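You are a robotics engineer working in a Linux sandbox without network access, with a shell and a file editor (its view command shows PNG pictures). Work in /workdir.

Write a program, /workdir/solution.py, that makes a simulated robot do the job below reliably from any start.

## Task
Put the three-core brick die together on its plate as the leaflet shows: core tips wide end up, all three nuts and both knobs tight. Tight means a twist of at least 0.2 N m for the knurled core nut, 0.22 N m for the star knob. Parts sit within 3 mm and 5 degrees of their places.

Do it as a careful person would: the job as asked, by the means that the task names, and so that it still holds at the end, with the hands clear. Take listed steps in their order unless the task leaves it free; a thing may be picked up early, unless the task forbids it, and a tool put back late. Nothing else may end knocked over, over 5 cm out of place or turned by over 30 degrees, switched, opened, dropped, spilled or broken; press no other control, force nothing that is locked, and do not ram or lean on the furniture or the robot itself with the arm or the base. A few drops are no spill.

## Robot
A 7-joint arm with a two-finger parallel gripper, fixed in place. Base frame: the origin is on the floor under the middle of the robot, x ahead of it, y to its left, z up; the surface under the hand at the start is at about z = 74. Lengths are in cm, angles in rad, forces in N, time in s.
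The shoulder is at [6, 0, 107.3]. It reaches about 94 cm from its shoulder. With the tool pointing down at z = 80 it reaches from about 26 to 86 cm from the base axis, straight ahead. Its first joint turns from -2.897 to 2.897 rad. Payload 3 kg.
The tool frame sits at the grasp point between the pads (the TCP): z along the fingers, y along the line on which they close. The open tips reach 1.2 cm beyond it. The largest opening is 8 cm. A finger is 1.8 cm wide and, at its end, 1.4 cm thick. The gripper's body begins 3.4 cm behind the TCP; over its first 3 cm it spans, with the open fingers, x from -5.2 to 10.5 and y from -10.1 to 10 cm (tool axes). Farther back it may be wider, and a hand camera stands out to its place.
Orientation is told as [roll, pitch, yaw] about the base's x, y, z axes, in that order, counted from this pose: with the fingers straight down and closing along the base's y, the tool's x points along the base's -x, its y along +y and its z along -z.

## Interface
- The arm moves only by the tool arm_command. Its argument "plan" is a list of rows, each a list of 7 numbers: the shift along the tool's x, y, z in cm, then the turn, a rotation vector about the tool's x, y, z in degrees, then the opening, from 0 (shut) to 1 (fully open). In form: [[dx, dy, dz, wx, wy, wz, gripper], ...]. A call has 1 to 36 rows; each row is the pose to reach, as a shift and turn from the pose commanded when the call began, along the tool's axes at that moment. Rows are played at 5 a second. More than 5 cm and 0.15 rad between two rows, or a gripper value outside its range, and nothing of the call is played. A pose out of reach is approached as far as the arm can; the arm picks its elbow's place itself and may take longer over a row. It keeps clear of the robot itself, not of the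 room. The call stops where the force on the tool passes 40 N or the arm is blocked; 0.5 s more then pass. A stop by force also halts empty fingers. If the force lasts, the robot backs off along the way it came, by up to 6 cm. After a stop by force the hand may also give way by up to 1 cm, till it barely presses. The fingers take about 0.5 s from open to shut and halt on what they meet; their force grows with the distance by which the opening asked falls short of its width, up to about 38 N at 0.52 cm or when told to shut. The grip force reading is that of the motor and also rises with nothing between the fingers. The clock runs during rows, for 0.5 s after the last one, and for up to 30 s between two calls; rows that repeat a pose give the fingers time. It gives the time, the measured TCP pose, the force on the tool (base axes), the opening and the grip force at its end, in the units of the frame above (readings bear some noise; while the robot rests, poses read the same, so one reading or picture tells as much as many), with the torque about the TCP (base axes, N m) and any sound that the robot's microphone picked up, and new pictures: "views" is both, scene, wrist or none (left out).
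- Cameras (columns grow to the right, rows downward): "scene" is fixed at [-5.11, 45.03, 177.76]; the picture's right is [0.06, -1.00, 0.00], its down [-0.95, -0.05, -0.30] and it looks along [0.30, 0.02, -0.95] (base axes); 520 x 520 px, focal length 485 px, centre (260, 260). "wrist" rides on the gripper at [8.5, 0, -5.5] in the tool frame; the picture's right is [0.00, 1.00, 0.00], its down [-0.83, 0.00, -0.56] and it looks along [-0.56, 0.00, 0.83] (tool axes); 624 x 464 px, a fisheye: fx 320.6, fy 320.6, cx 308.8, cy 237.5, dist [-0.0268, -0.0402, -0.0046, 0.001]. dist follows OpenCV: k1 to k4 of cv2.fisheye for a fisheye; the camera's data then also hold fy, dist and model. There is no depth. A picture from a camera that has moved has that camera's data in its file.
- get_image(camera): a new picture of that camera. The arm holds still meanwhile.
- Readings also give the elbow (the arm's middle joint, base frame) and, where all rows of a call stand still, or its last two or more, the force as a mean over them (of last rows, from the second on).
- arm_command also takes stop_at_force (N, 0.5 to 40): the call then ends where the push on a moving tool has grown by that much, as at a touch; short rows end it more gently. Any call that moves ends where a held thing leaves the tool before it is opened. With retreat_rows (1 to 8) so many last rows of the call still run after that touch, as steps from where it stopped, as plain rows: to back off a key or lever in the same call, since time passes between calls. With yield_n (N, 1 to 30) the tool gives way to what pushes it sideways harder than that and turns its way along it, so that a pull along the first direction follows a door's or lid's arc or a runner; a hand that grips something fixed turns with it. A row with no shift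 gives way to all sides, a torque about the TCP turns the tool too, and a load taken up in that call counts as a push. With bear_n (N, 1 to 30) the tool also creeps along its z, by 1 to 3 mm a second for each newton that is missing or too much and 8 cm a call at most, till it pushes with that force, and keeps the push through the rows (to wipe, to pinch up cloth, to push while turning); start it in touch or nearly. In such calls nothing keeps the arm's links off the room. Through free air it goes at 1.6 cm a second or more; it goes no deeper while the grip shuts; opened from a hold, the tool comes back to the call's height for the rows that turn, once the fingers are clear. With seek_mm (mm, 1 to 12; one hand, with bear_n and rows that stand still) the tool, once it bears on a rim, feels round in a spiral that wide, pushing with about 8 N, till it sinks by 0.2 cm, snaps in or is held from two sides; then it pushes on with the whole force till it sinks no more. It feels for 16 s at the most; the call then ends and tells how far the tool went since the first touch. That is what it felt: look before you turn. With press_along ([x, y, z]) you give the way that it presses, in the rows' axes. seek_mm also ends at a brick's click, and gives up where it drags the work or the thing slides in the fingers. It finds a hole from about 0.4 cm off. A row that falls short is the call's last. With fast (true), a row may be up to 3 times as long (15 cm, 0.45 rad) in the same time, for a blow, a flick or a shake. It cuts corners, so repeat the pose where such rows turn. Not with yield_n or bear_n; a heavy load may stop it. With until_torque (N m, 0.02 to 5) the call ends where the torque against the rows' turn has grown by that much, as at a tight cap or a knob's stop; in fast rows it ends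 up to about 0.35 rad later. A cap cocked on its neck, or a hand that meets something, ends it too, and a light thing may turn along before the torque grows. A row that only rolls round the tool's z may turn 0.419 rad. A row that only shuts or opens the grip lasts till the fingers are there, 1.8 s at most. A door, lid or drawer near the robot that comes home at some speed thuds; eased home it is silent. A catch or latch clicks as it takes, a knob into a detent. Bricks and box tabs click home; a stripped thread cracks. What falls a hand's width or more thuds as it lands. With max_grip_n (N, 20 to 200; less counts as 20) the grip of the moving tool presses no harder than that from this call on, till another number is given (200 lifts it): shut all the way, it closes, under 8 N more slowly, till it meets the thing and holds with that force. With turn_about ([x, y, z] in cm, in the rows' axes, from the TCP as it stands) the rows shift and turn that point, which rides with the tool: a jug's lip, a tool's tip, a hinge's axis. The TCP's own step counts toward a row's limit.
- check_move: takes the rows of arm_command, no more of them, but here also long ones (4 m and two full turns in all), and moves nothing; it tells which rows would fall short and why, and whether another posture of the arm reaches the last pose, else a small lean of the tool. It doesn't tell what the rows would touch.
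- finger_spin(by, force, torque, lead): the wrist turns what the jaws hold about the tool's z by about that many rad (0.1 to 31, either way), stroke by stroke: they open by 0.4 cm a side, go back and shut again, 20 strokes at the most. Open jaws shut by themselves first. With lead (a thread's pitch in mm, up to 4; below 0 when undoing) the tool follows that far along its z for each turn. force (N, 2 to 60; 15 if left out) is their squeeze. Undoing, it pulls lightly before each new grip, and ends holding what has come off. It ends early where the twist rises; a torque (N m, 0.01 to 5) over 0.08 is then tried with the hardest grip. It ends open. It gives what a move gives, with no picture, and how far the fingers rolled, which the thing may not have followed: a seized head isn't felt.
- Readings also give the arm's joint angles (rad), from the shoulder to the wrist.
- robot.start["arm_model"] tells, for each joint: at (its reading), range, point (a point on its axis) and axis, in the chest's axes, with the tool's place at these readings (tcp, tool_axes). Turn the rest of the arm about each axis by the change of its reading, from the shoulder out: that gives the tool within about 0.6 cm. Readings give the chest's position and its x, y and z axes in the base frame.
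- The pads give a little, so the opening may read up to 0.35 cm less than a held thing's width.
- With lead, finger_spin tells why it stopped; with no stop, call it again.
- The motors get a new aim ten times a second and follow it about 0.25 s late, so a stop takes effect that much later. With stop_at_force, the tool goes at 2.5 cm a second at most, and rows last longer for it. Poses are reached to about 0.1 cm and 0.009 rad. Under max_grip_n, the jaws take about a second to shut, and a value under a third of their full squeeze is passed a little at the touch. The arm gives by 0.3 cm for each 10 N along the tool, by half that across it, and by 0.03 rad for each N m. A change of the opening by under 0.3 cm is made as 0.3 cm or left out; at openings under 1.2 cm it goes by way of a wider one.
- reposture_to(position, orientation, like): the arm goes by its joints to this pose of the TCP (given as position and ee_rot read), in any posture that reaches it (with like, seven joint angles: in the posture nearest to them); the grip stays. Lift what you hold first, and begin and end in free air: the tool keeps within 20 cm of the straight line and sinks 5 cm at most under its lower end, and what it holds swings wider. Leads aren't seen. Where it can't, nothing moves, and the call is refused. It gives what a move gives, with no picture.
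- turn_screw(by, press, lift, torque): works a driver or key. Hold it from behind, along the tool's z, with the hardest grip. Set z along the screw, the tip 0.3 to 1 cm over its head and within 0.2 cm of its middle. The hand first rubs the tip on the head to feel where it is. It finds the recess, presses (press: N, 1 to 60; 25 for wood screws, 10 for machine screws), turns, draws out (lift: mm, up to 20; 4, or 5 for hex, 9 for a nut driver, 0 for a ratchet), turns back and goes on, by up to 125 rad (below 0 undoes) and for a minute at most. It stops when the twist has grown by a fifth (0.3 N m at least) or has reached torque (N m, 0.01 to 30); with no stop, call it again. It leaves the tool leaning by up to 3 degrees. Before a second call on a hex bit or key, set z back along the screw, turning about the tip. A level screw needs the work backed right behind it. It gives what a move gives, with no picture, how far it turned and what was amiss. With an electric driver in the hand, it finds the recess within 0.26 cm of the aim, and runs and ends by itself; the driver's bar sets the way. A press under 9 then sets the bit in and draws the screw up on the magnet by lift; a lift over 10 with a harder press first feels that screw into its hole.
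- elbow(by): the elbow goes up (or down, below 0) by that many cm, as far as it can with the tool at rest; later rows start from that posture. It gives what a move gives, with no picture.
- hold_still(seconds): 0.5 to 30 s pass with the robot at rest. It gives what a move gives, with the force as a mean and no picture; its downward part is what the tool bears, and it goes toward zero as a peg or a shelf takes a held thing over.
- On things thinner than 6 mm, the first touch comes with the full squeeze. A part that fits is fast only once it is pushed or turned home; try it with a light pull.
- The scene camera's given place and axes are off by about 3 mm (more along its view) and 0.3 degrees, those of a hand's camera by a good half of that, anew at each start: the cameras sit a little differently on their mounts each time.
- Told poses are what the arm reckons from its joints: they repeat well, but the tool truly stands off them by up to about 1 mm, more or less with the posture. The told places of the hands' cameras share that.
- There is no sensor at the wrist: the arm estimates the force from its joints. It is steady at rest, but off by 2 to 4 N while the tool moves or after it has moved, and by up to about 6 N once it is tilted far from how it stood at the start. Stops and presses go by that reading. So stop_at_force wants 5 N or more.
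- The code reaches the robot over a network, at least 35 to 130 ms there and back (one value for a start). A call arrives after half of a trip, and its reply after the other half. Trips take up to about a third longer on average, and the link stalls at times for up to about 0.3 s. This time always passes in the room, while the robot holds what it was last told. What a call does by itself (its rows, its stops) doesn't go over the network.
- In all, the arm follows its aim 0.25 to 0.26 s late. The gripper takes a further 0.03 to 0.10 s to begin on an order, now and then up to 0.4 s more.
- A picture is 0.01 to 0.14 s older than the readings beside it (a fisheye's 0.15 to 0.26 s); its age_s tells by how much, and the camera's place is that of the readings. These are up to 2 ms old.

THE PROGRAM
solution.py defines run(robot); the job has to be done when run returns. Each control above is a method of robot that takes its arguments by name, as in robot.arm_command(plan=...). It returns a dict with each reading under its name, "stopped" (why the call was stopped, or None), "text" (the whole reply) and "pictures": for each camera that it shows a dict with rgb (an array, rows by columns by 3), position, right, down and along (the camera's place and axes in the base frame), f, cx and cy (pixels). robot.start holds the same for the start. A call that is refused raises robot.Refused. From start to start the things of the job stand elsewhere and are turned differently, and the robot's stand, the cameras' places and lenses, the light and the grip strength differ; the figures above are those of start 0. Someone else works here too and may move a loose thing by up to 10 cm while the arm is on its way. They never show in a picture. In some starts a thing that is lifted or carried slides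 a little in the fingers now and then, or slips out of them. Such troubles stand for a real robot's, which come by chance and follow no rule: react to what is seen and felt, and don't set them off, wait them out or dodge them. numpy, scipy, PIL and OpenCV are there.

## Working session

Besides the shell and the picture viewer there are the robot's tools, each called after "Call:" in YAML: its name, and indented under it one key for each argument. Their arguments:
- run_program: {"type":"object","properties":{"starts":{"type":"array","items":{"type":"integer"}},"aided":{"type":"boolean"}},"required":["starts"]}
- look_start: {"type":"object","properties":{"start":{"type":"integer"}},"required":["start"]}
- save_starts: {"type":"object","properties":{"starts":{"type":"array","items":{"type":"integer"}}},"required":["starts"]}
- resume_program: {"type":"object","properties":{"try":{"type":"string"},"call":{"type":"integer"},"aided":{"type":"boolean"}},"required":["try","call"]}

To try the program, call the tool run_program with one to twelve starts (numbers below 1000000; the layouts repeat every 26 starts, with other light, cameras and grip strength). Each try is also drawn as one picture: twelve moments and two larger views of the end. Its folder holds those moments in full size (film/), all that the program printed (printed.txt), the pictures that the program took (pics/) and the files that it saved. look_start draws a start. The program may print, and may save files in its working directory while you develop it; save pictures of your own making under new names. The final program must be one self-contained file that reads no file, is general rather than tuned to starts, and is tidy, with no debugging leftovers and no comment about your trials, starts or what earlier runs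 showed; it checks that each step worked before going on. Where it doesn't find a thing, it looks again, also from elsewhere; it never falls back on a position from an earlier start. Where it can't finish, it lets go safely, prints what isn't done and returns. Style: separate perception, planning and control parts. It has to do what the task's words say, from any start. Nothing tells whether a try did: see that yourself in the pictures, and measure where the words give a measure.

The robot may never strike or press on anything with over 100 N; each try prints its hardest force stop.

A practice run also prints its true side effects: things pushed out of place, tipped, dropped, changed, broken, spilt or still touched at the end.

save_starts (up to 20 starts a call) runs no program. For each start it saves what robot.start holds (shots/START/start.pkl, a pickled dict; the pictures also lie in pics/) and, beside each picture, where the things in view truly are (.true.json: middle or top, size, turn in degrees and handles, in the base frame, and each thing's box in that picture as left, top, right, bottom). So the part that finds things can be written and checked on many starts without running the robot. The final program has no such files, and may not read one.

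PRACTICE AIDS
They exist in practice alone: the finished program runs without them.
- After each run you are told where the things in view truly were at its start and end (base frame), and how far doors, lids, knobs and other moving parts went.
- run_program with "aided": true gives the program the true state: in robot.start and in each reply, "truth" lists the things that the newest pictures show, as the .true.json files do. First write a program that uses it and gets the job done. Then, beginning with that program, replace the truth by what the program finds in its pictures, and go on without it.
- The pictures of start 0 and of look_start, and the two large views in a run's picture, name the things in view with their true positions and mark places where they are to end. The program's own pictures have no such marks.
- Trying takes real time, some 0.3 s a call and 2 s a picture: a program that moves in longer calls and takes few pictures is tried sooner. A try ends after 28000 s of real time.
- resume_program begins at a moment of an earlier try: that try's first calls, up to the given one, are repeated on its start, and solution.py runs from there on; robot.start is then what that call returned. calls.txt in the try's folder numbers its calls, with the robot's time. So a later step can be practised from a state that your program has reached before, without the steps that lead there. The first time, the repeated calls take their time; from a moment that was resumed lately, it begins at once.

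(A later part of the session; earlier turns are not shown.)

View /workdir/tmp/a.png

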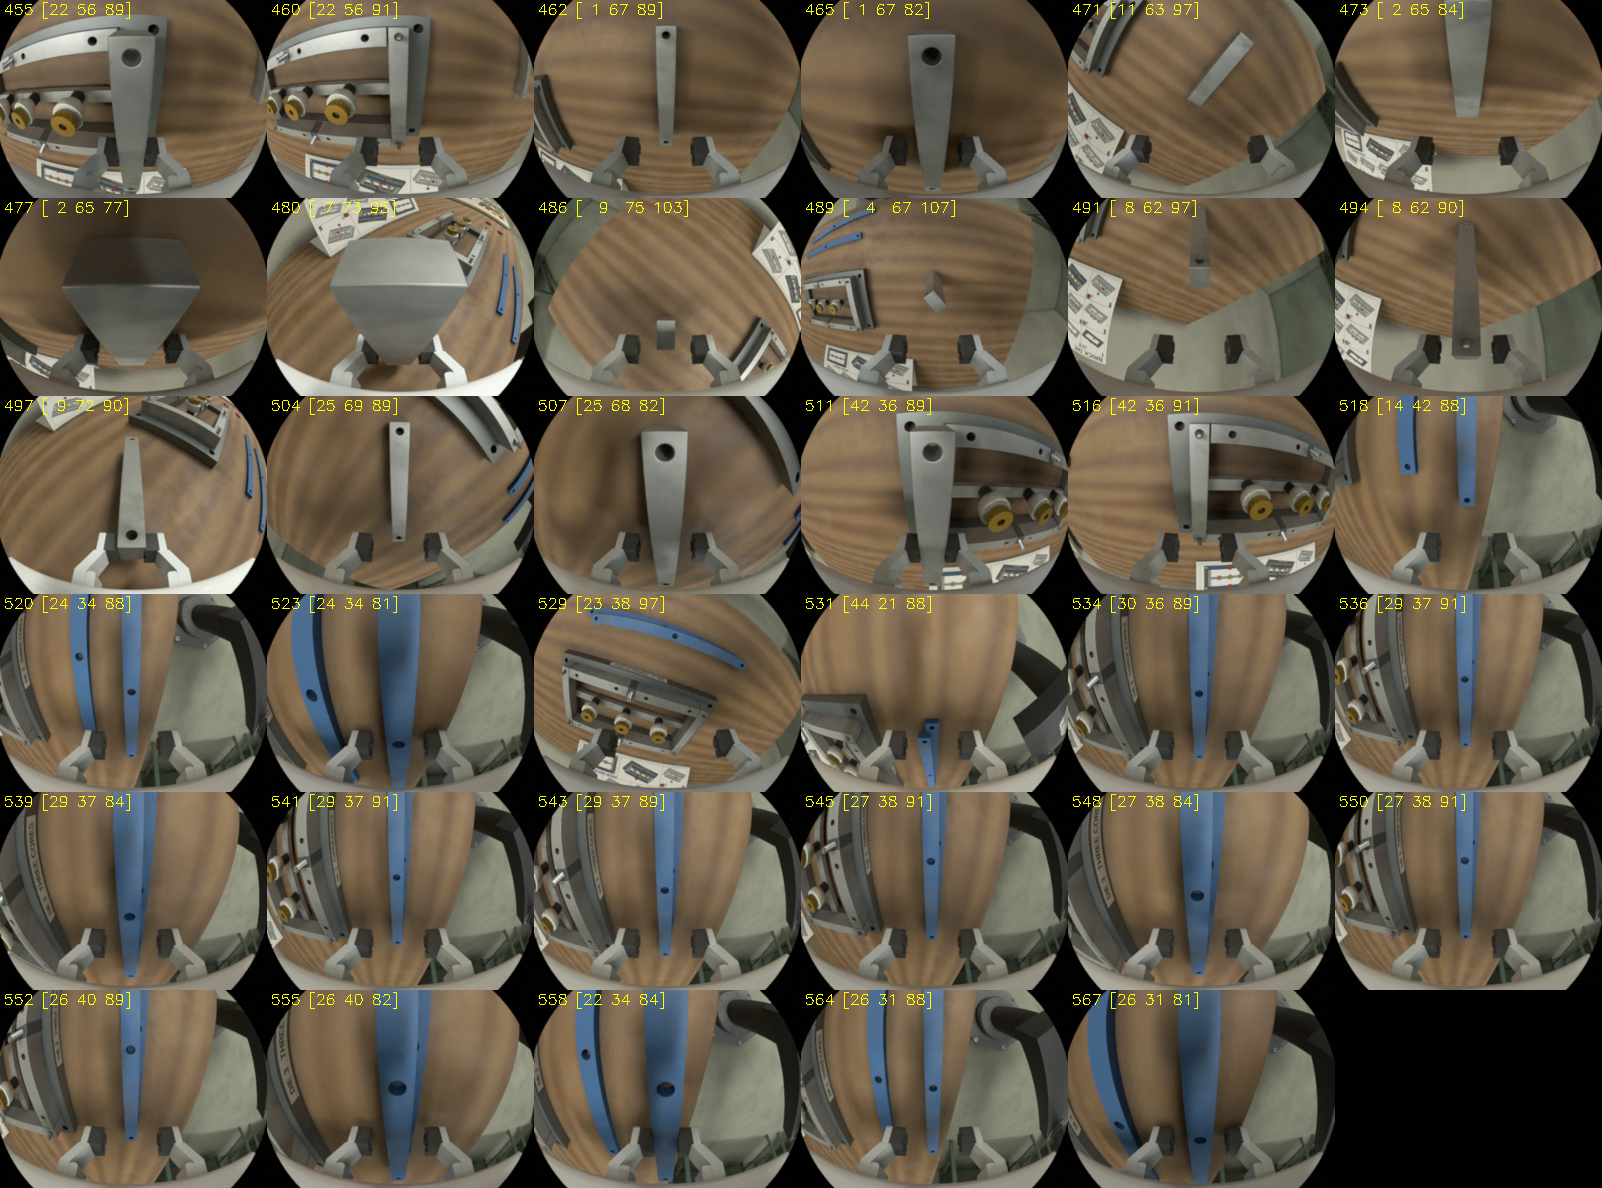

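View /workdir/tmp/b.png

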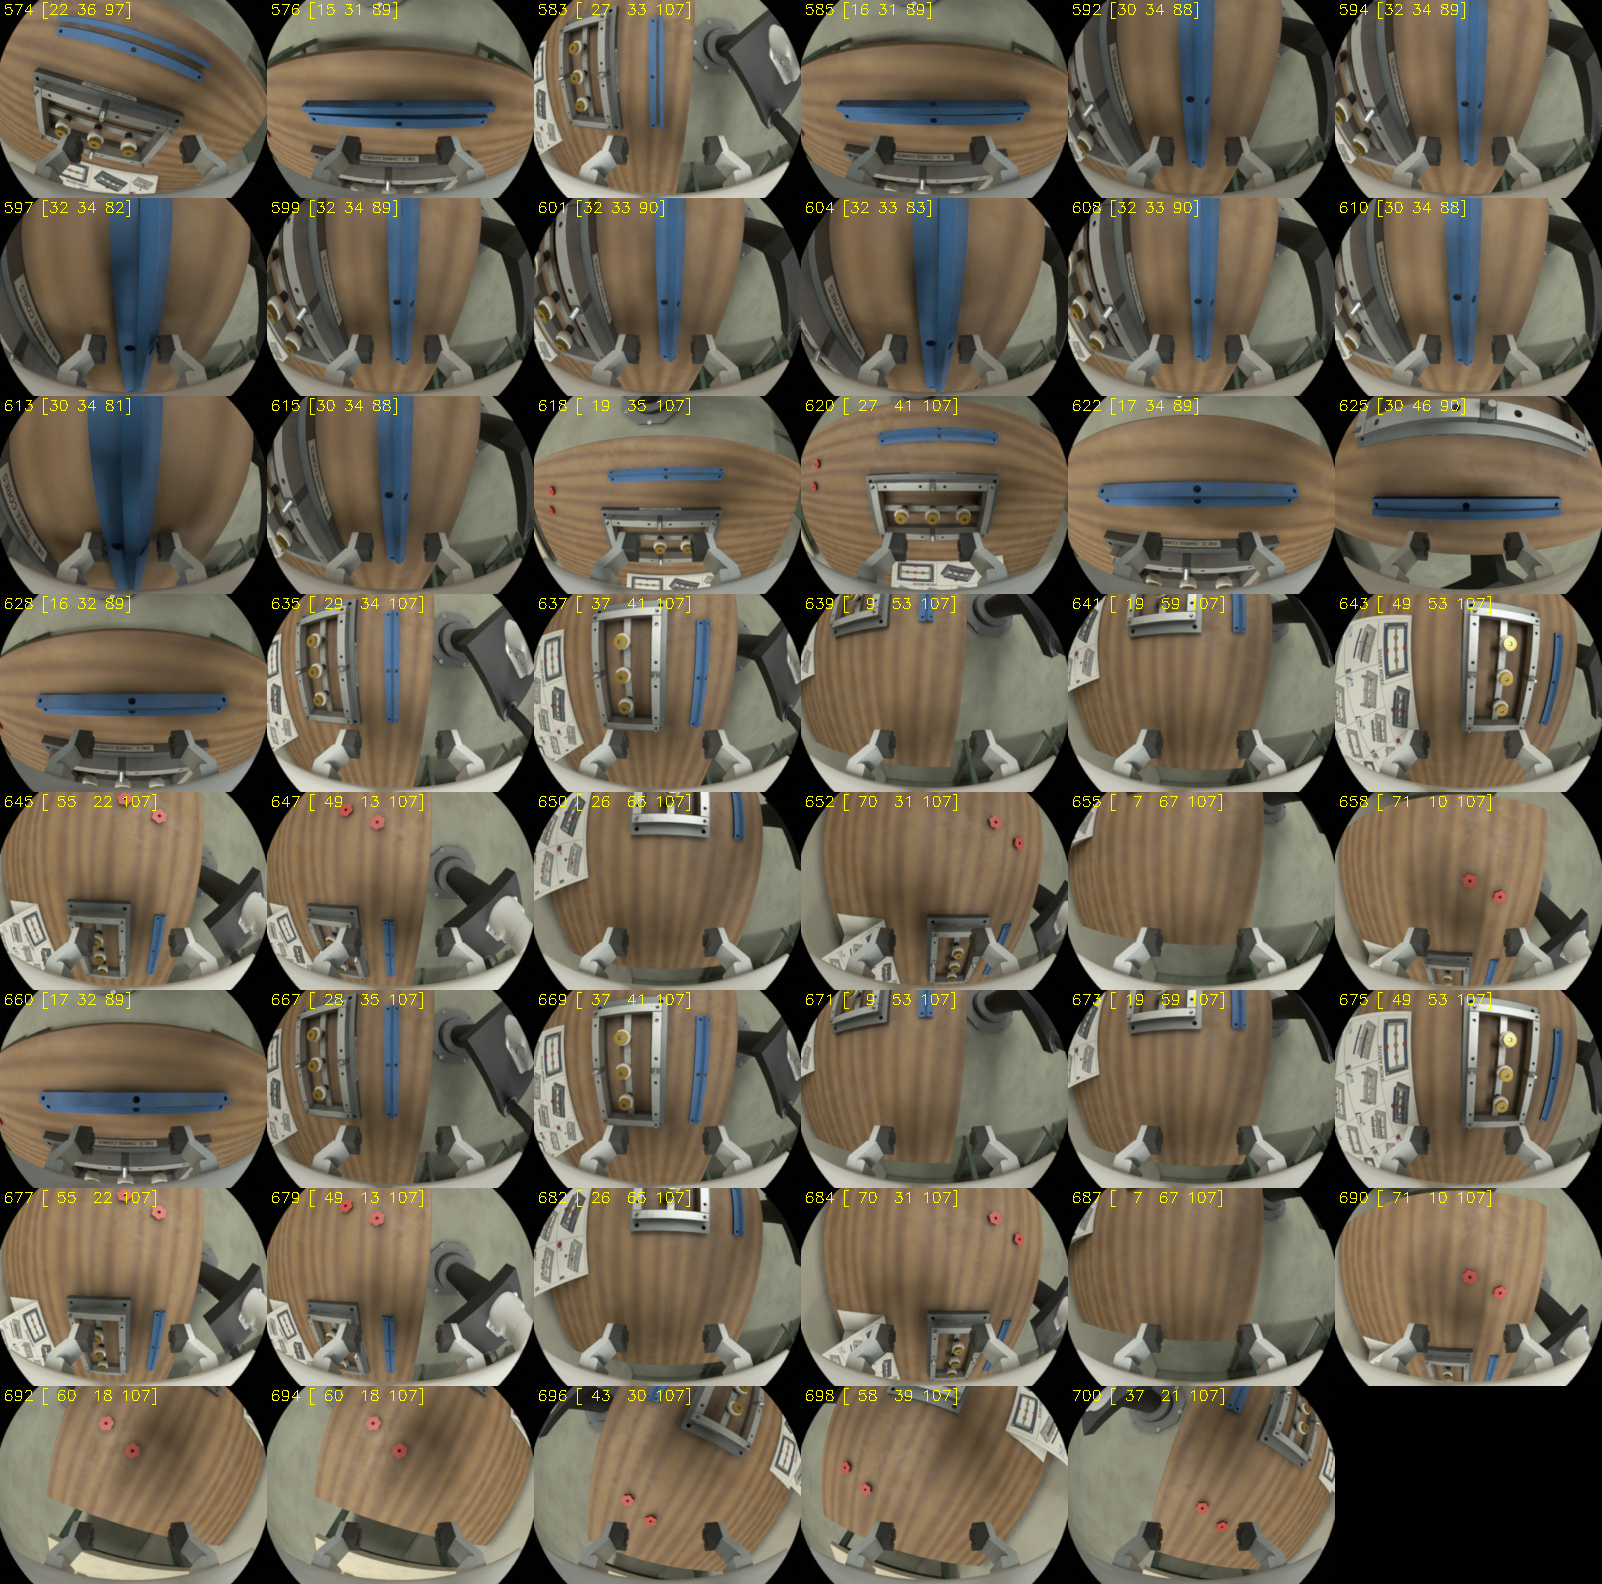

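```bash
cd /workdir; cat src/25_kit.py; cat src/35_search.py
```

```text
@dataclass(eq=False)
class Kind:
    """One sort of part: its model, its body's size, and how it is gripped.

    The TCP is at the height grip_z of an upright part and at one of turn_z of a
    fallen one. A reversible part is the same upside down.
    """
    name: str
    shape: Shape
    colour: str
    size: tuple
    period: float = math.pi
    grip_z: float = 0.0
    turn_z: tuple = ()
    reversible: bool = False
    tumbles: tuple = ()

    def __post_init__(self):
        self.round = self.size[0] == self.size[1]
        self.middle = np.array([0, 0, self.size[2] / 2])
        self.corners = np.vstack(self.shape.hulls) if self.round else \
            self.middle + np.array(list(product((-0.5, 0.5), repeat=3))) * self.size
        self.upright = Rest(self, (0, 0, 0), regrips=0, settle=0.45 if self.round else 0.2)
        self.rests = [self.upright] + [Rest(self, *tumble) for tumble in self.tumbles]

    def angles_to_rests(self, ups):
        """The angles between directions of the part's own and the one that is up in each rest."""
        x, y, z = np.atleast_2d(ups).T
        x, y = (0 * x, np.hypot(x, y)) if self.round else (abs(x), abs(y))
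        folded = np.c_[x, y, abs(z) if self.reversible else z]
        return np.arccos((folded @ np.array([rest.up for rest in self.rests]).T).clip(-1, 1))


class Rest:
    """A way to lie on a level surface, reached from upright by a turn.

    A part that is let go within the angle settle of it falls into it, and has to
    be gripped and turned regrips times to get upright again.
    """

    def __init__(self, kind, rotation_vector, regrips, settle):
        rotation = turn(rotation_vector)
        self.kind, self.up, self.regrips, self.settle = kind, rotation[2], regrips, settle
        corners = kind.corners @ rotation.T
        low, high = corners.min(axis=0), corners.max(axis=0)
        self.size = high - low
        self.pose = pose(-np.r_[(low + high)[:2] / 2, low[2]], rotation)
        self.lying = abs(self.up[2]) < 0.9
        self.period = kind.period if not self.lying else math.pi if kind.reversible else 2 * math.pi


ON_SIDE, ON_HEAD, ON_END = (math.pi / 2, 0, 0), (math.pi, 0, 0), (0, -math.pi / 2, 0)
ON_CONE, ON_PROP = (math.atan2(1.0, 0.6), 0, 0), (0.95, 0, 0)
ROD_WIDTH = 0.8

PLATE = Kind("plate", plate_shape(), "grey", (34, 18, PLATE_HEIGHT))
LEAFLET = Kind("leaflet", leaflet_shape(44), "grey", (42, 1, 0), period=2 * math.pi)
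BRIDGE = Kind("core bridge", bar_shape(29, 1.6, 1.2, rods=(-CORE_PITCH, 0, CORE_PITCH)),
              "grey", (29, 1.6, 1.2), grip_z=4.6, turn_z=(4.6, 5.2, 5.7),
              tumbles=[(ON_SIDE, 1, 0.1), (ON_PROP, 1, 0.0)])
SLEEVE = Kind("core sleeve", round_shape([(0, 0.9), (1.8, 0.9)], 0.44),
              "black", (1.8, 1.8, 1.8), period=0, grip_z=2.0, turn_z=(0.4, 0.9, 1.4),
              reversible=True, tumbles=[(ON_SIDE, 1, 0.3)])
TIP = Kind("core tip", round_shape([(0, 1.1), (1.0, 1.7), (2.12, 1.7), (2.2, 1.62)], 0.44),
           "grey", (3.4, 3.4, 2.2), period=0, grip_z=1.9, turn_z=(1.2, 1.6),
           tumbles=[(ON_CONE, 1, 0.2), (ON_SIDE, 1, 0.3), (ON_HEAD, 2, 0.4)])
NUT = Kind("core nut", nut_shape(0.3, 1.3, 1.32), "brass", (2.65, 2.65, 1.3), period=0, grip_z=1.45,
           turn_z=(0.35, 0.8, 1.25), tumbles=[(ON_SIDE, 1, 0.2), (ON_HEAD, 2, 0.4)])
SHORT_LINER = Kind("short liner", bar_shape(11.9, 1.8, 3, [(-DOWEL_SPAN, 0.35), (DOWEL_SPAN, 0.35)]),
                   "grey", (11.9, 1.8, 3), grip_z=2.7, turn_z=(0.8, 1.5, 2.2),
                   reversible=True, tumbles=[(ON_SIDE, 2, 0.2), (ON_END, 1, 0.015)])
LONG_LINER = Kind("long liner", bar_shape(15.6, 1.8, 3, [(-WALL_Y, 0.35), (WALL_Y, 0.35)]),
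                  "grey", (15.6, 1.8, 3), grip_z=2.7, turn_z=(0.8, 1.5, 2.2),
                  reversible=True, tumbles=[(ON_SIDE, 2, 0.2), (ON_END, 1, 0.015)])
CLAMP = Kind("clamp bar", bar_shape(29, 1.8, 1, [(-WALL_X, 0.35), (0, 0.45), (WALL_X, 0.35)]),
             "blue", (29, 1.8, 1), grip_z=1.45, reversible=True, tumbles=[(ON_SIDE, 1, 0.2)])
KNOB = Kind("star knob", nut_shape(0.5, 1.6, 1.67, lobes=6, depth=0.13), "red", (3.4, 3.4, 1.6),
            period=math.pi / 3, grip_z=1.6, turn_z=(0.6, 1.0, 1.5), tumbles=[(ON_SIDE, 1, 0.2), (ON_HEAD, 2, 0.4)])
PARTS = (BRIDGE, SLEEVE, TIP, NUT, SHORT_LINER, LONG_LINER, CLAMP, KNOB)


# =============================================================================
# Perception: finding things
# =============================================================================

UNKNOWN = np.float32(0.3)
LEAST_SCORE, DOUBTFUL_SCORE, SURE_SCORE = 0.36, 0.48, 0.55


class Thing:
    """A part, the plate or the leaflet at a pose, with the score of the evidence for it.

    A lodged part is on the die, where its colour does not tell it from what is behind.
    """

    def __init__(self, kind, place, score=0.0):
        if kind.reversible and place[2, 2] < -0.5:
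            place = place @ pose(2 * kind.middle, turn(ON_HEAD))
        self.kind, self.pose, self.score, self.lodged = kind, place, score, False

    @property
    def place(self):
        return apply(self.pose, self.kind.middle)

    @property
    def model(self):
        return self.kind.shape, self.pose

    @property
    def rest(self):
        return self.kind.rests[self.kind.angles_to_rests(self.pose[2, :3]).argmin()]

    @property
    def footing(self):
        """The level frame on the table under the thing's middle, from which its rest is counted."""
        rest = self.rest
        axis = 2 if rest.lying else 0
        yaw = azimuth(self.pose[:3, axis]) - azimuth(rest.pose[:3, axis])
        return flat_pose(*self.place[:2], TABLE_Z, yaw)


def ramp(values, zero, one):
    return ((values - zero) / (one - zero)).clip(0, 1).astype(np.float32)


def colour_maps(view):
    """How well each pixel fits each colour of the kit, judged against the wooden table."""
    logs = np.log(view.image + 4)
    warm, red = logs[..., 0] - logs[..., 2], logs[..., 0] - logs[..., 1]
    wood = (warm > 0.2) & (warm < 1.0) & (red > 0.06) & (red < 0.45) & (logs[..., 0] > 3.5)
    if wood.any():
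        warm, red = warm - np.median(warm[wood]), red - np.median(red[wood])
    light = logs.mean(axis=2)
    around = cv2.medianBlur(view.image.mean(axis=2).astype(np.uint8), 31)
    relative = light - np.log(around + 4.0)
    yellow = warm - 2.2 * red
    grey = ramp(warm, -0.15, -0.33) * ramp(warm, -1.0, -0.8) * ramp(red, 0.1, 0.0)
    glare = ramp(view.image.max(axis=2), 200, 230) * ramp(red, -0.05, -0.12)
    return {
        "wood": (np.abs(warm) < 0.17) & (np.abs(red) < 0.08) & wood,
        "grey": np.maximum(grey * ramp(yellow, 0.35, 0.2), glare),
        "black": np.maximum(grey * ramp(relative, 0.5, 0.2), ramp(relative, -0.2, -0.5)),
        "blue": ramp(warm, -0.7, -0.95),
        "red": ramp(red, 0.15, 0.3) * ramp(yellow, 0.0, -0.15),
        "brass": np.maximum.reduce([ramp(yellow, 0.1, 0.25) * ramp(red, 0.2, 0.1),
                                    ramp(warm, 0.35, 0.55) * ramp(yellow, -0.2, 0.0), 0.8 * glare]),
    }


def table_outline(view):
    """Points round the largest stretch of bare table that the view shows near the camera."""
    wood = cv2.medianBlur(colour_maps(view)["wood"].astype(np.uint8), 7)
    contours, _ = cv2.findContours(cv2.erode(wood, np.ones((7, 7))), cv2.RETR_EXTERNAL, cv2.CHAIN_APPROX_NONE)
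    if not contours:
        return []
    points = view.on_level(max(contours, key=cv2.contourArea)[::5, 0], TABLE_Z)
    return [point[:2] for point in points if distance(point, view.eye) < view.eye[2] - TABLE_Z]


def probes(rest):
    """Points on a thing's top, and groups of points just outside it."""
    length, width = rest.size[:2] / 2
    if rest.kind is PLATE:
        xs, ys = np.linspace(-1, 1, 9), np.linspace(-1, 1, 5)

        def frame(x, y):
            return [[(x * t, s * y) for t in xs] for s in (-1, 1)] + \
                   [[(s * x, y * t) for t in ys] for s in (-1, 1)]

        inside = sum(frame(16.0, 8.1) + frame(13.6, 6.8), [])
        return np.array(inside), [np.array(group) for group in frame(18, 10) + frame(11.2, 4.4)]
    if rest.kind is LEAFLET:
        rows = [np.array([(x, y) for x in np.linspace(1 - length, length - 1, 11)])
                for y in (-0.8, 0.5, 1.5)]
        ends = [np.array([(s * (length + d), 0.5) for d in (0.8, 2)]) for s in (-1, 1)]
        return np.vstack(rows[1:]), rows[:1] + ends
    if rest.kind.round:
        circle = np.array([heading(k * math.pi / 6)[:2] for k in range(12)])
        inner, outer = min(length, width), math.hypot(length, width * rest.lying)
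        inside = np.vstack([circle * (inner - 0.3), circle[::2] * (inner / 2 + 0.1)])
        return inside, np.split(circle * (outer + 0.45), 4)
    xs = np.linspace(0.4 - length, length - 0.4, 9)
    inside = np.array([(x, s * max(width - 0.4, 0.2)) for x in xs for s in (-1, 1)])
    sides = [np.array([(x, s * (width + 0.6)) for x in xs]) for s in (-1, 1)]
    ends = [np.array([(s * (length + d), 0) for d in (0.6, 1.0)]) for s in (-1, 1)]
    return inside, sides + ends


def colour_peaks(view, likeness, rest, centre, radius, limit):
    """The places and headings at which a thing's outline best matches the colours."""
    kind = rest.kind
    step = 0.2 if kind.round else 0.35 if kind in PARTS else 0.6
    inside, outside = probes(rest)
    pad = int((math.hypot(*rest.size[:2]) / 2 + 2) / step)
    half = int(radius / step)
    axis = np.arange(-half - pad, half + pad + 1) * step
    xs, ys = np.meshgrid(centre[0] + axis, centre[1] + axis, indexing="ij")

    def plane(share):
        pixels = view.project(np.stack([xs, ys, np.full_like(xs, TABLE_Z + share * rest.size[2])], axis=-1))
        values = np.where(view.in_frame(pixels), view.sample(pixels, likeness), UNKNOWN)
        return cv2.GaussianBlur(values, (0, 0), 0.5)

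    def at(values, point, spin):
        i, j = np.round(spin @ point / step).astype(int) + pad
        return values[i:i + 2 * half + 1, j:j + 2 * half + 1]

    top, bottom = map(plane, (0.6, 0.3) if kind.round and rest.lying else (1, 0))
    body, beside = 0.75 * top + 0.25 * bottom, np.minimum(top, bottom)
    best = np.full((2 * half + 1,) * 2, -1, np.float32)
    yaws = np.zeros_like(best)
    for yaw in [0] if kind.round else np.arange(0, kind.period, 1.6 * step / max(rest.size)):
        spin = turn((0, 0, yaw))[:2, :2]
        groups = [sum(at(beside, p, spin) for p in group) / len(group) for group in outside]
        score = sum(at(body, p, spin) for p in inside) / len(inside)
        score -= 0.7 * sum(groups) / len(groups) + 0.3 * np.maximum.reduce(groups)
        yaws[score > best] = yaw
        best = np.maximum(best, score)
    window = np.ones((int(1.2 / step) | 1,) * 2, np.uint8)
    peaks = np.argwhere(((best >= cv2.dilate(best, window)) & (best > 0.3))[1:-1, 1:-1]) + 1
    things = []
    for i, j in sorted(map(tuple, peaks), key=lambda peak: -best[peak])[:20 * limit]:
        footing = flat_pose(xs[i + pad, j + pad], ys[i + pad, j + pad], TABLE_Z, yaws[i, j])
        thing = Thing(kind, footing @ rest.pose)
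        if len(things) < limit and not any(overlap(thing, other) for other in things):
            things.append(thing)
    return things


def overlap(first, second):
    """Whether the middle of either thing lies within the other, unless it is on top of it."""
    if distance(first.place, second.place) > max(first.kind.size + second.kind.size) \
            or abs(first.place[2] - second.place[2]) > (first.rest.size[2] + second.rest.size[2]) / 2 - 0.4:
        return False
    return any((np.abs(apply(inverse(a.footing), b.place)) < a.rest.size / 2 + 0.3)[:2].all()
               for a, b in ((first, second), (second, first)))


def best_fit(view, thing, moves, freedom, others, reaches):
    """The best of the fits that begin at the thing moved by each twist, in a level frame at its middle."""
    frame = pose(thing.place, thing.footing[:3, :3])
    fits = [fit_pose([view], thing.kind.shape, frame @ from_twist(move) @ inverse(frame) @ thing.pose,
                     np.array(freedom), others, reaches, frame @ from_twist(move)) for move in moves]
    return max(fits, key=lambda fit: fit.support)


def refine(view, thing, others, slack):
    """Fits a thing that lies on the table, trying the shifts and turns that its colours leave open."""
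    kind, rest = thing.kind, thing.rest
    scale = view.focal[0] / np.linalg.norm(thing.place - view.eye)
    reach = float(np.clip(0.8 * slack * scale, 2, 10))
    reaches = (reach, max(2, 0.6 * reach), max(2, 0.35 * reach), 2)
    freedom = [slack, slack, *((0.3, 0.005, 0.005) if kind is PLATE else (0.03, 0, 0)), 0.2 * bool(rest.period)]
    if slack < 0.5:
        return best_fit(view, thing, [np.zeros(6)], freedom, others, reaches)
    yaws = np.arange(0, rest.period - 0.01, 0.35 if kind.round else math.pi) if rest.period else [0]
    sideways = [0] if kind.round and rest.period else [0, -slack, slack]
    fit = best_fit(view, thing, [(0, y, 0, 0, 0, yaw) for y in sideways for yaw in yaws], freedom, others, reaches)
    if 0.3 < fit.support < 0.9:
        lengthways = [-1, 1] if kind.round or kind is PLATE else [-3.6, -2.4, -1.2, 1.2, 2.4, 3.6]
        moves = [(x * slack, 0, 0, 0, 0, 0) for x in lengthways]
        other = best_fit(view, Thing(kind, fit.pose), moves, freedom, others, reaches)
        fit = other if other.support > fit.support + 0.02 else fit
    return fit


def refine_propped(view, fit, kind, others):
    """Fits anew a part that may lie on or against other things, raised and tilted."""
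    freedom, reaches = (0.6, 0.6, 0.6, 0.2, 0.2 if kind.round else 0.08, 0.2), (12, 8, 5, 3, 2, 2)
    thing = Thing(kind, fit.pose)
    sight = apply(inverse(thing.footing), view.eye)
    tilts = [(0, 0), (0.4, 0), (-0.4, 0)] + ([(0, 0.4), (0, -0.4)] if kind.round else [])
    moves = [(*(sight * lift / sight[2]), *tilt, 0) for lift in (0.3, 1.1, 2.2, 3.0) for tilt in tilts]
    if not kind.round:
        moves += [(*(sight * lift / sight[2]), 0, side * 2 * lift / kind.size[0], 0)
                  for lift in (0.6, 1.1, 1.6) for side in (-1, 1)]
    propped = best_fit(view, thing, moves, freedom, others, reaches)
    moves = [(x, 0, 0, 0, 0, 0) for x in ((0,) if kind.round else (0, -1, 1, -2, 2))]
    propped = best_fit(view, Thing(kind, propped.pose), moves, freedom, others, reaches[1:])
    lowest = apply(propped.pose, kind.corners)[:, 2].min() - TABLE_Z
    return propped if -0.25 < lowest < 3.5 and propped.support > max(0.55, fit.support + 0.12) else fit


def outline_contrast(fit, shape, likeness, clear):
    """By how much better the colours match just inside a fitted outline than just outside it."""
    edges, back = fit.edges[0], inverse(fit.pose)
    view = edges.view
    scale = view.focal[0] / np.linalg.norm(apply(fit.pose, edges.local) - view.eye, axis=1)
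    step = (0.25 * scale).clip(1.8)[:, None] * edges.normals
    pixels = np.vstack([edges.pixels + step, edges.pixels - step])
    inside = shape.hides(apply(back, view.eye), apply(back, view.eye + 300 * view.rays(pixels)), 0.0)
    values, weights = view.sample(pixels, likeness), view.sample(pixels, clear.astype(np.float32))
    within, without = (((values * weights)[side].sum() + 2 * UNKNOWN) / (weights[side].sum() + 2)
                       for side in (inside, ~inside))
    return float(within - without)


def detect(view, kinds, centre, radius, others=(), known=(), fallen=()):
    """The things of these kinds within radius of centre, best first; known ones get a bonus.

    Things of the kinds in fallen may lie in any way, all others stand upright on the table.
    """
    colours, clear = colour_maps(view), view.clear_pixels(others, TABLE_Z)
    guesses = [(thing, 0.3, 0.1) for thing in known if distance(thing.place, centre) < radius]
    for kind in kinds:
        likeness = np.where(clear, colours[kind.colour], UNKNOWN)
        for rest in kind.rests if kind in fallen else [kind.upright]:
            peaks = colour_peaks(view, likeness, rest, centre, radius, 8)
            guesses += [(thing, 0.6, -0.03 * bool(rest.regrips)) for thing in peaks]

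    def scored(kind, fit, bonus):
        if fit.count < 15:
            return Thing(kind, fit.pose)
        contrast = outline_contrast(fit, kind.shape, colours[kind.colour], clear)
        seen = share_seen(view, Thing(kind, fit.pose), others)
        return Thing(kind, fit.pose, fit.support * min(1.0, 1.25 * contrast) * min(1.0, 2 * seen) ** 2 + bonus)

    fits = [(thing.kind, refine(view, thing, others, slack), bonus) for thing, slack, bonus in guesses]
    found = [scored(*fit) for fit in fits]
    for thing, (kind, fit, bonus) in zip(list(found), fits):
        rivals = [other for other in found if other.score > 0.72 and other.kind.colour == kind.colour]
        if kind in fallen and thing.score > 0.15 and not any(overlap(thing, rival) for rival in rivals):
            found.append(scored(kind, refine_propped(view, fit, kind, others), bonus - 0.05))
    kept = []
    for thing in sorted(found, key=lambda thing: -thing.score):
        if thing.score > LEAST_SCORE and not any(overlap(thing, other) for other in kept):
            kept.append(thing)
    return kept


def detect_leaflet(view, plate):
    """The leaflet's foot behind the plate, or None."""
    clear = view.clear_pixels([plate.model], TABLE_Z)
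    likeness = np.where(clear, colour_maps(view)["grey"], UNKNOWN)
    peaks = colour_peaks(view, likeness, LEAFLET.upright, apply(plate.pose, (0, 22, 0)), 15, 5)
    facing = [peak for peak in peaks if peak.pose[:3, 1] @ plate.pose[:3, 1] > 0.8]
    return facing[0] if facing else None


def block_surface(low, high, step):
    axes = [np.linspace(a, b, 2 + int((b - a) / step)) for a, b in zip(low, high)]
    points = np.array(np.meshgrid(*axes)).reshape(3, -1).T
    return points[((points == low) | (points == high)).any(axis=1)]


@lru_cache(maxsize=None)
def part_points(kind):
    if kind.round:
        return kind.corners
    return np.vstack([block_surface(hull.min(axis=0), hull.max(axis=0), 0.8) for hull in kind.shape.hulls])


def share_seen(view, thing, others):
    return view.sees(apply(thing.pose, part_points(thing.kind)), others).mean()


def fit_in_hand(view, kind, in_hand):
    """How a held part sits in the jaws: as believed, unless the picture shows that it has slid."""
    spins = [flat_pose(0, 0, 0, yaw) for yaw in ((0, -0.35, 0.35) if kind is KNOB else (0,))]
    swivel = 0.2 if kind is KNOB else 0.03 if kind is BRIDGE else 0.0 if kind.round else 0.003

    def best(slides, freedom, reaches):
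        starts = [view.tool @ from_twist((x, 0, z, 0, pitch, 0)) @ in_hand @ spin
                  for x, z, pitch in slides for spin in spins]
        fits = [fit_pose([view], kind.shape, start, np.array([*freedom, swivel]), (), reaches, view.tool)
                for start in starts]
        return max(fits, key=lambda fit: fit.support)

    fit = best([(0, 0, 0)], (0.02, 0.03, 0.02, 0.005, 0.005), (4, 3, 2, 2))
    note('      in hand', kind.name, 'firm %.2f' % fit.support, tw(inverse(view.tool) @ fit.pose @ inverse(in_hand)))  #dev
    for slides in (product([0], (0, 0.3, 0.6), (0, -0.08, 0.08)),
                   product((-1.2, -0.6, 0, 0.6, 1.2), (0, 0.4, 0.8), (0, -0.2, 0.2))):
        loose = best(slides, (0.15, 0.03, 0.3, 0.01, 0.05), (8, 5, 3, 2, 2))
        if loose.support > fit.support + 0.1: note('      SLID %.2f>%.2f' % (fit.support, loose.support), tw(inverse(view.tool) @ loose.pose @ inverse(in_hand)))  #dev
        fit = loose if loose.support > fit.support + 0.1 else fit
        if fit.support > (0.6 if kind.round else 0.8):
            break
    return fit


def fit_on_seat(view, kind, home, guide, others):
    """The best fit of a part at the pose home, or else caught higher up on the guides there."""
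    freedom = np.array([0.08, 0.08, 0.3, 0.005, 0.005, 0.2 if kind is KNOB else 0.003])
    spins = (0, -0.35, 0.35) if kind is KNOB else (0,)

    def best(starts):
        fits = [fit_pose([view], kind.shape, home @ start @ flat_pose(0, 0, 0, spin), freedom, others)
                for start in starts for spin in spins]
        return max(fits, key=lambda fit: fit.support * (fit.count >= 15))

    fit = best([np.eye(4)])
    if fit.support > 0.7:
        return fit
    slants = (0,) if kind.round else (0, -1, 1)
    caught = best([from_twist((0, 0, z, 0, 2 * slant * z / kind.size[0], 0))
                   for z in np.arange(0.4, guide, 0.4) for slant in slants])
    return caught if caught.support > fit.support + 0.15 else fit


def fit_on_die(view, kind, below, others):
    """A part that has dropped over the level pose below and has stayed on top of the die, or None."""
    freedom = np.array([0.6, 0.6, 0.5, 0.15, 0.15 if kind.round else 0.08, 0.15 * bool(kind.period)])
    levels = PLATE_HEIGHT + np.array([0, DOWEL_HEIGHT, 3, 4])
    shifts, yaws = np.arange(-2, 2.1, 1), (0,) if kind.round else (0, -0.2, 0.2)

    def fits(starts, reaches):
        found = [fit_pose([view], kind.shape, start, freedom, others, reaches) for start in starts]
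        found = [fit for fit in found if share_seen(view, Thing(kind, fit.pose), others) > 0.6]
        return sorted(found, key=lambda fit: -fit.support)

    rough = fits([below @ flat_pose(*start) for start in product(shifts, shifts, levels, yaws)], (10, 5))
    best = fits([fit.pose for fit in rough[:8]], (6, 4, 3, 2, 2))
    note('      on die', [(round(fit.support, 2), fit.count, tw(inverse(below) @ fit.pose)) for fit in best[:3]])  #dev
    if best and best[0].support > 0.62 and best[0].pose[2, 3] > TABLE_Z + 1.5:
        return Thing(kind, best[0].pose, 1.0)
    return None
```

```bash
cd /workdir; cat src/50_arm.py; python - <<'E'
import cv2,numpy as np
ims=[]
for s in [312,315,318,319,325,326,327,329,330,332,336]:
    im=cv2.imread(f'runs/042_start{s}/film.png')
    import glob
    fs=sorted(glob.glob(f'runs/042_start{s}/pics/*_wrist.png'))
    w=cv2.imread(fs[-1]); w=cv2.resize(w,(400,297),interpolation=cv2.INTER_AREA)
    cv2.putText(w,str(s),(5,20),0,0.7,(0,255,255),2); ims.append(w)
ims.append(np.zeros_like(ims[0]))
cv2.imwrite('tmp/a.png',np.vstack([np.hstack(ims[i:i+4]) for i in (0,4,8)]))
E
ls runs/042_start325/film
```

```text
# =============================================================================
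# Control: the arm
# =============================================================================

AIM_SLACK = np.array([0.06, 0.06, 0.06, 0.005, 0.005, 0.005])
ROWS_PER_CALL = 36
THREAD_PITCH_MM = 1.25
SEATED_TORQUE, FULL_TORQUE = 0.3, 0.45
LAST_STROKES = 9
USUAL_POSTURE, USUAL_REACH = (-0.35, 0.0, 2.5, 0.0, 1.0, 0.0), 42.0


class Setback(Exception):
    """A step went wrong in a way that a fresh look and another try may mend."""


class Slipped(Setback):
    """The part is no longer between the fingers."""


class Askew(Setback):
    """The part has to be put down and gripped afresh."""


class Stuck(Exception):
    """The job cannot go on."""


class Arm:
    """Moves the tool to poses in the base frame, and notices when a held part is lost."""

    def __init__(self, robot):
        self.robot = robot
        self.opening = FULL_OPENING
        self.held_width = None
        self.mount_error = np.zeros(6)
        self.read(robot.start)

    def read(self, reply, aim=None):
        """Takes in a reply; the commanded pose is taken to be aim, as far as the reading allows."""
        rotation = Rotation.from_euler("xyz", reply["ee_rot"]).as_matrix()
        self.tool = pose(reply["position"], rotation @ TOOL_DOWN)
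        self.width = reply["gripper_width"]
        self.joints = reply["joint angles"]
        self.aim = self.tool
        if aim is not None and not reply["stopped"]:
            gap = to_twist(inverse(self.tool) @ aim)
            self.aim = self.tool @ from_twist(gap.clip(-AIM_SLACK, AIM_SLACK))
        self.reply = reply  #dev
        if reply["stopped"] and 'torque' not in reply["stopped"]: note('      stopped:', reply["stopped"][11:75], reply['position'], reply['ft_force'], self.width)  #dev
        if self.held_width and self.width < 0.5 * self.held_width:
            self.held_width = None
            raise Slipped("the part slipped out of the fingers")
        return reply

    @property
    def yaw(self):
        return hand_angles(self.tool)[0]

    @property
    def wrist_turn(self):
        return wrap(wrist_turn(self.tool) + self.joints[6]) - self.joints[6]

    @property
    def wound(self):
        """Whether the shoulder or the wrist is flipping over, which runs a joint against its end."""
        return abs(self.joints[2]) > 1.3 or abs(self.joints[4]) > 1.8 or self.joints[5] < -0.5

    def play(self, poses, **options):
        twists = [to_twist(inverse(self.aim) @ p) for p in poses]
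        share = self.opening / FULL_OPENING
        plan = [[*t[:3].tolist(), *np.degrees(t[3:]).tolist(), float(share)] for t in twists]
        try:
            return self.read(self.robot.arm_command(plan=plan, **options), poses[-1])
        except self.robot.Refused as refusal:
            raise Setback(f"a move was refused ({refusal})") from refusal

    def move(self, poses, step, **options):
        """Goes through the poses in straight lines; tells whether nothing stopped the arm."""
        rows, last = [], self.aim
        for goal in poses:
            twist = to_twist(inverse(last) @ goal)
            size = max(np.linalg.norm(twist[:3]) / step, np.linalg.norm(twist[3:]) / 0.145)
            count = max(1, math.ceil(size))
            rows += [not_too_near(last @ from_twist(twist * (k + 1) / count)) for k in range(count)]
            last = goal
        while rows:
            turns = [np.linalg.norm(to_twist(inverse(self.aim) @ row)[3:]) for row in rows[:ROWS_PER_CALL]]
            count = next((k for k, angle in enumerate(turns) if angle > 2.9), len(turns))
            if self.play(rows[:count], **options)["stopped"]:
                self.play([self.aim] * 2)
                return False
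            if self.miss(rows[count - 1]) > 1.5:
                return False
            rows = rows[count:]
        return True

    def miss(self, goal):
        """How far the tool is from a pose, a turn counting by its sweep at 10 cm."""
        gap = to_twist(inverse(self.tool) @ goal)
        return max(np.linalg.norm(gap[:3]), 10 * np.linalg.norm(gap[3:]))

    def rise(self, height):
        return self.move([raised(self.aim, min(height, 1.0)), raised(self.aim, height)], 2.0)

    def unwind(self):
        """Goes back to the usual posture, high up and near the shoulder, where nothing is in the way."""
        note('   X unwind', self.joints, self.tool[:3, 3], hand_angles(self.tool))  #dev
        away = bearing(self.tool[:3, 3])
        place, above = SHOULDER + USUAL_REACH * heading(away), raised(self.aim, max(1.0, 100 - self.aim[2, 3]))
        self.move([above, pose(place, above[:3, :3])], 2.0)
        with suppress(self.robot.Refused):
            self.read(self.robot.reposture_to(position=place.tolist(), orientation=[0, 0, away],
                                              like=[away, *USUAL_POSTURE]))
        note('      unwound', self.joints, self.tool[:3, 3])  #dev

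    def open(self, opening):
        self.held_width = None
        self.opening = min(opening, FULL_OPENING)
        self.play([self.aim] * 2)

    def shut(self):
        self.opening = 0.0
        self.play([self.aim] * 3)
        self.held_width = self.width

    def feel_in(self):
        """Presses the held part on and feels round until it sinks."""
        self.play([self.aim] * 3, bear_n=12, seek_mm=4)
        self.aim = self.tool

    def screw(self):
        """Screws on what is between the jaws for a while, and ends open; tells whether it has met its stop."""
        self.held_width = None
        reply = self.read(self.robot.finger_spin(by=31, force=40, torque=SEATED_TORQUE, lead=THREAD_PITCH_MM))
        self.opening = min(self.width, FULL_OPENING)
        note('      spin', reply['time'], reply['fingers rolled'], reply['strokes'], reply['position'], reply['ee_rot'], self.width, reply['stopped'])  #dev
        return "rose to the torque" in (reply["stopped"] or "")

    def twist(self, torque):
        """One slow stroke with the hardest grip, and back with open jaws; tells whether it met the torque."""
        opening, start = self.opening, self.aim
        self.shut()
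        reply = self.play([self.aim @ flat_pose(0, 0, 0, 0.05 * k) for k in range(1, 25)], until_torque=torque)
        note('      twist', torque, '%.2f' % wrap(hand_angles(start)[0] - self.yaw), reply['gripper_force'], reply['position'], bool(reply['stopped']))  #dev
        self.open(opening)
        note('      torque %.3f' % (reply['torque'][2] - self.reply['torque'][2]), reply['torque'][2])  #dev
        self.move([start], 0.5)
        return "torque" in (reply["stopped"] or "")

    def pull_tight(self):
        """Twists until the full torque is met twice running; pads that slip still gain a little with each stroke."""
        met = False
        for _ in range(LAST_STROKES):
            met_before, met = met, self.twist(FULL_TORQUE)
            if met and met_before:
                return

    def look(self):
        reply = self.play([self.aim] * 2, views="wrist")
        view = View(reply["pictures"]["wrist"], self.width, self.mount_error)
        keep(view, self)  #dev
        return view


00_0s.png
01_45s.png
02_107s.png
03_154s.png
04_228s.png
05_329s.png
06_778s.png
07_1230s.png
08_1599s.png
09_1870s.png
10_2339s.png
11_2785s.png
```

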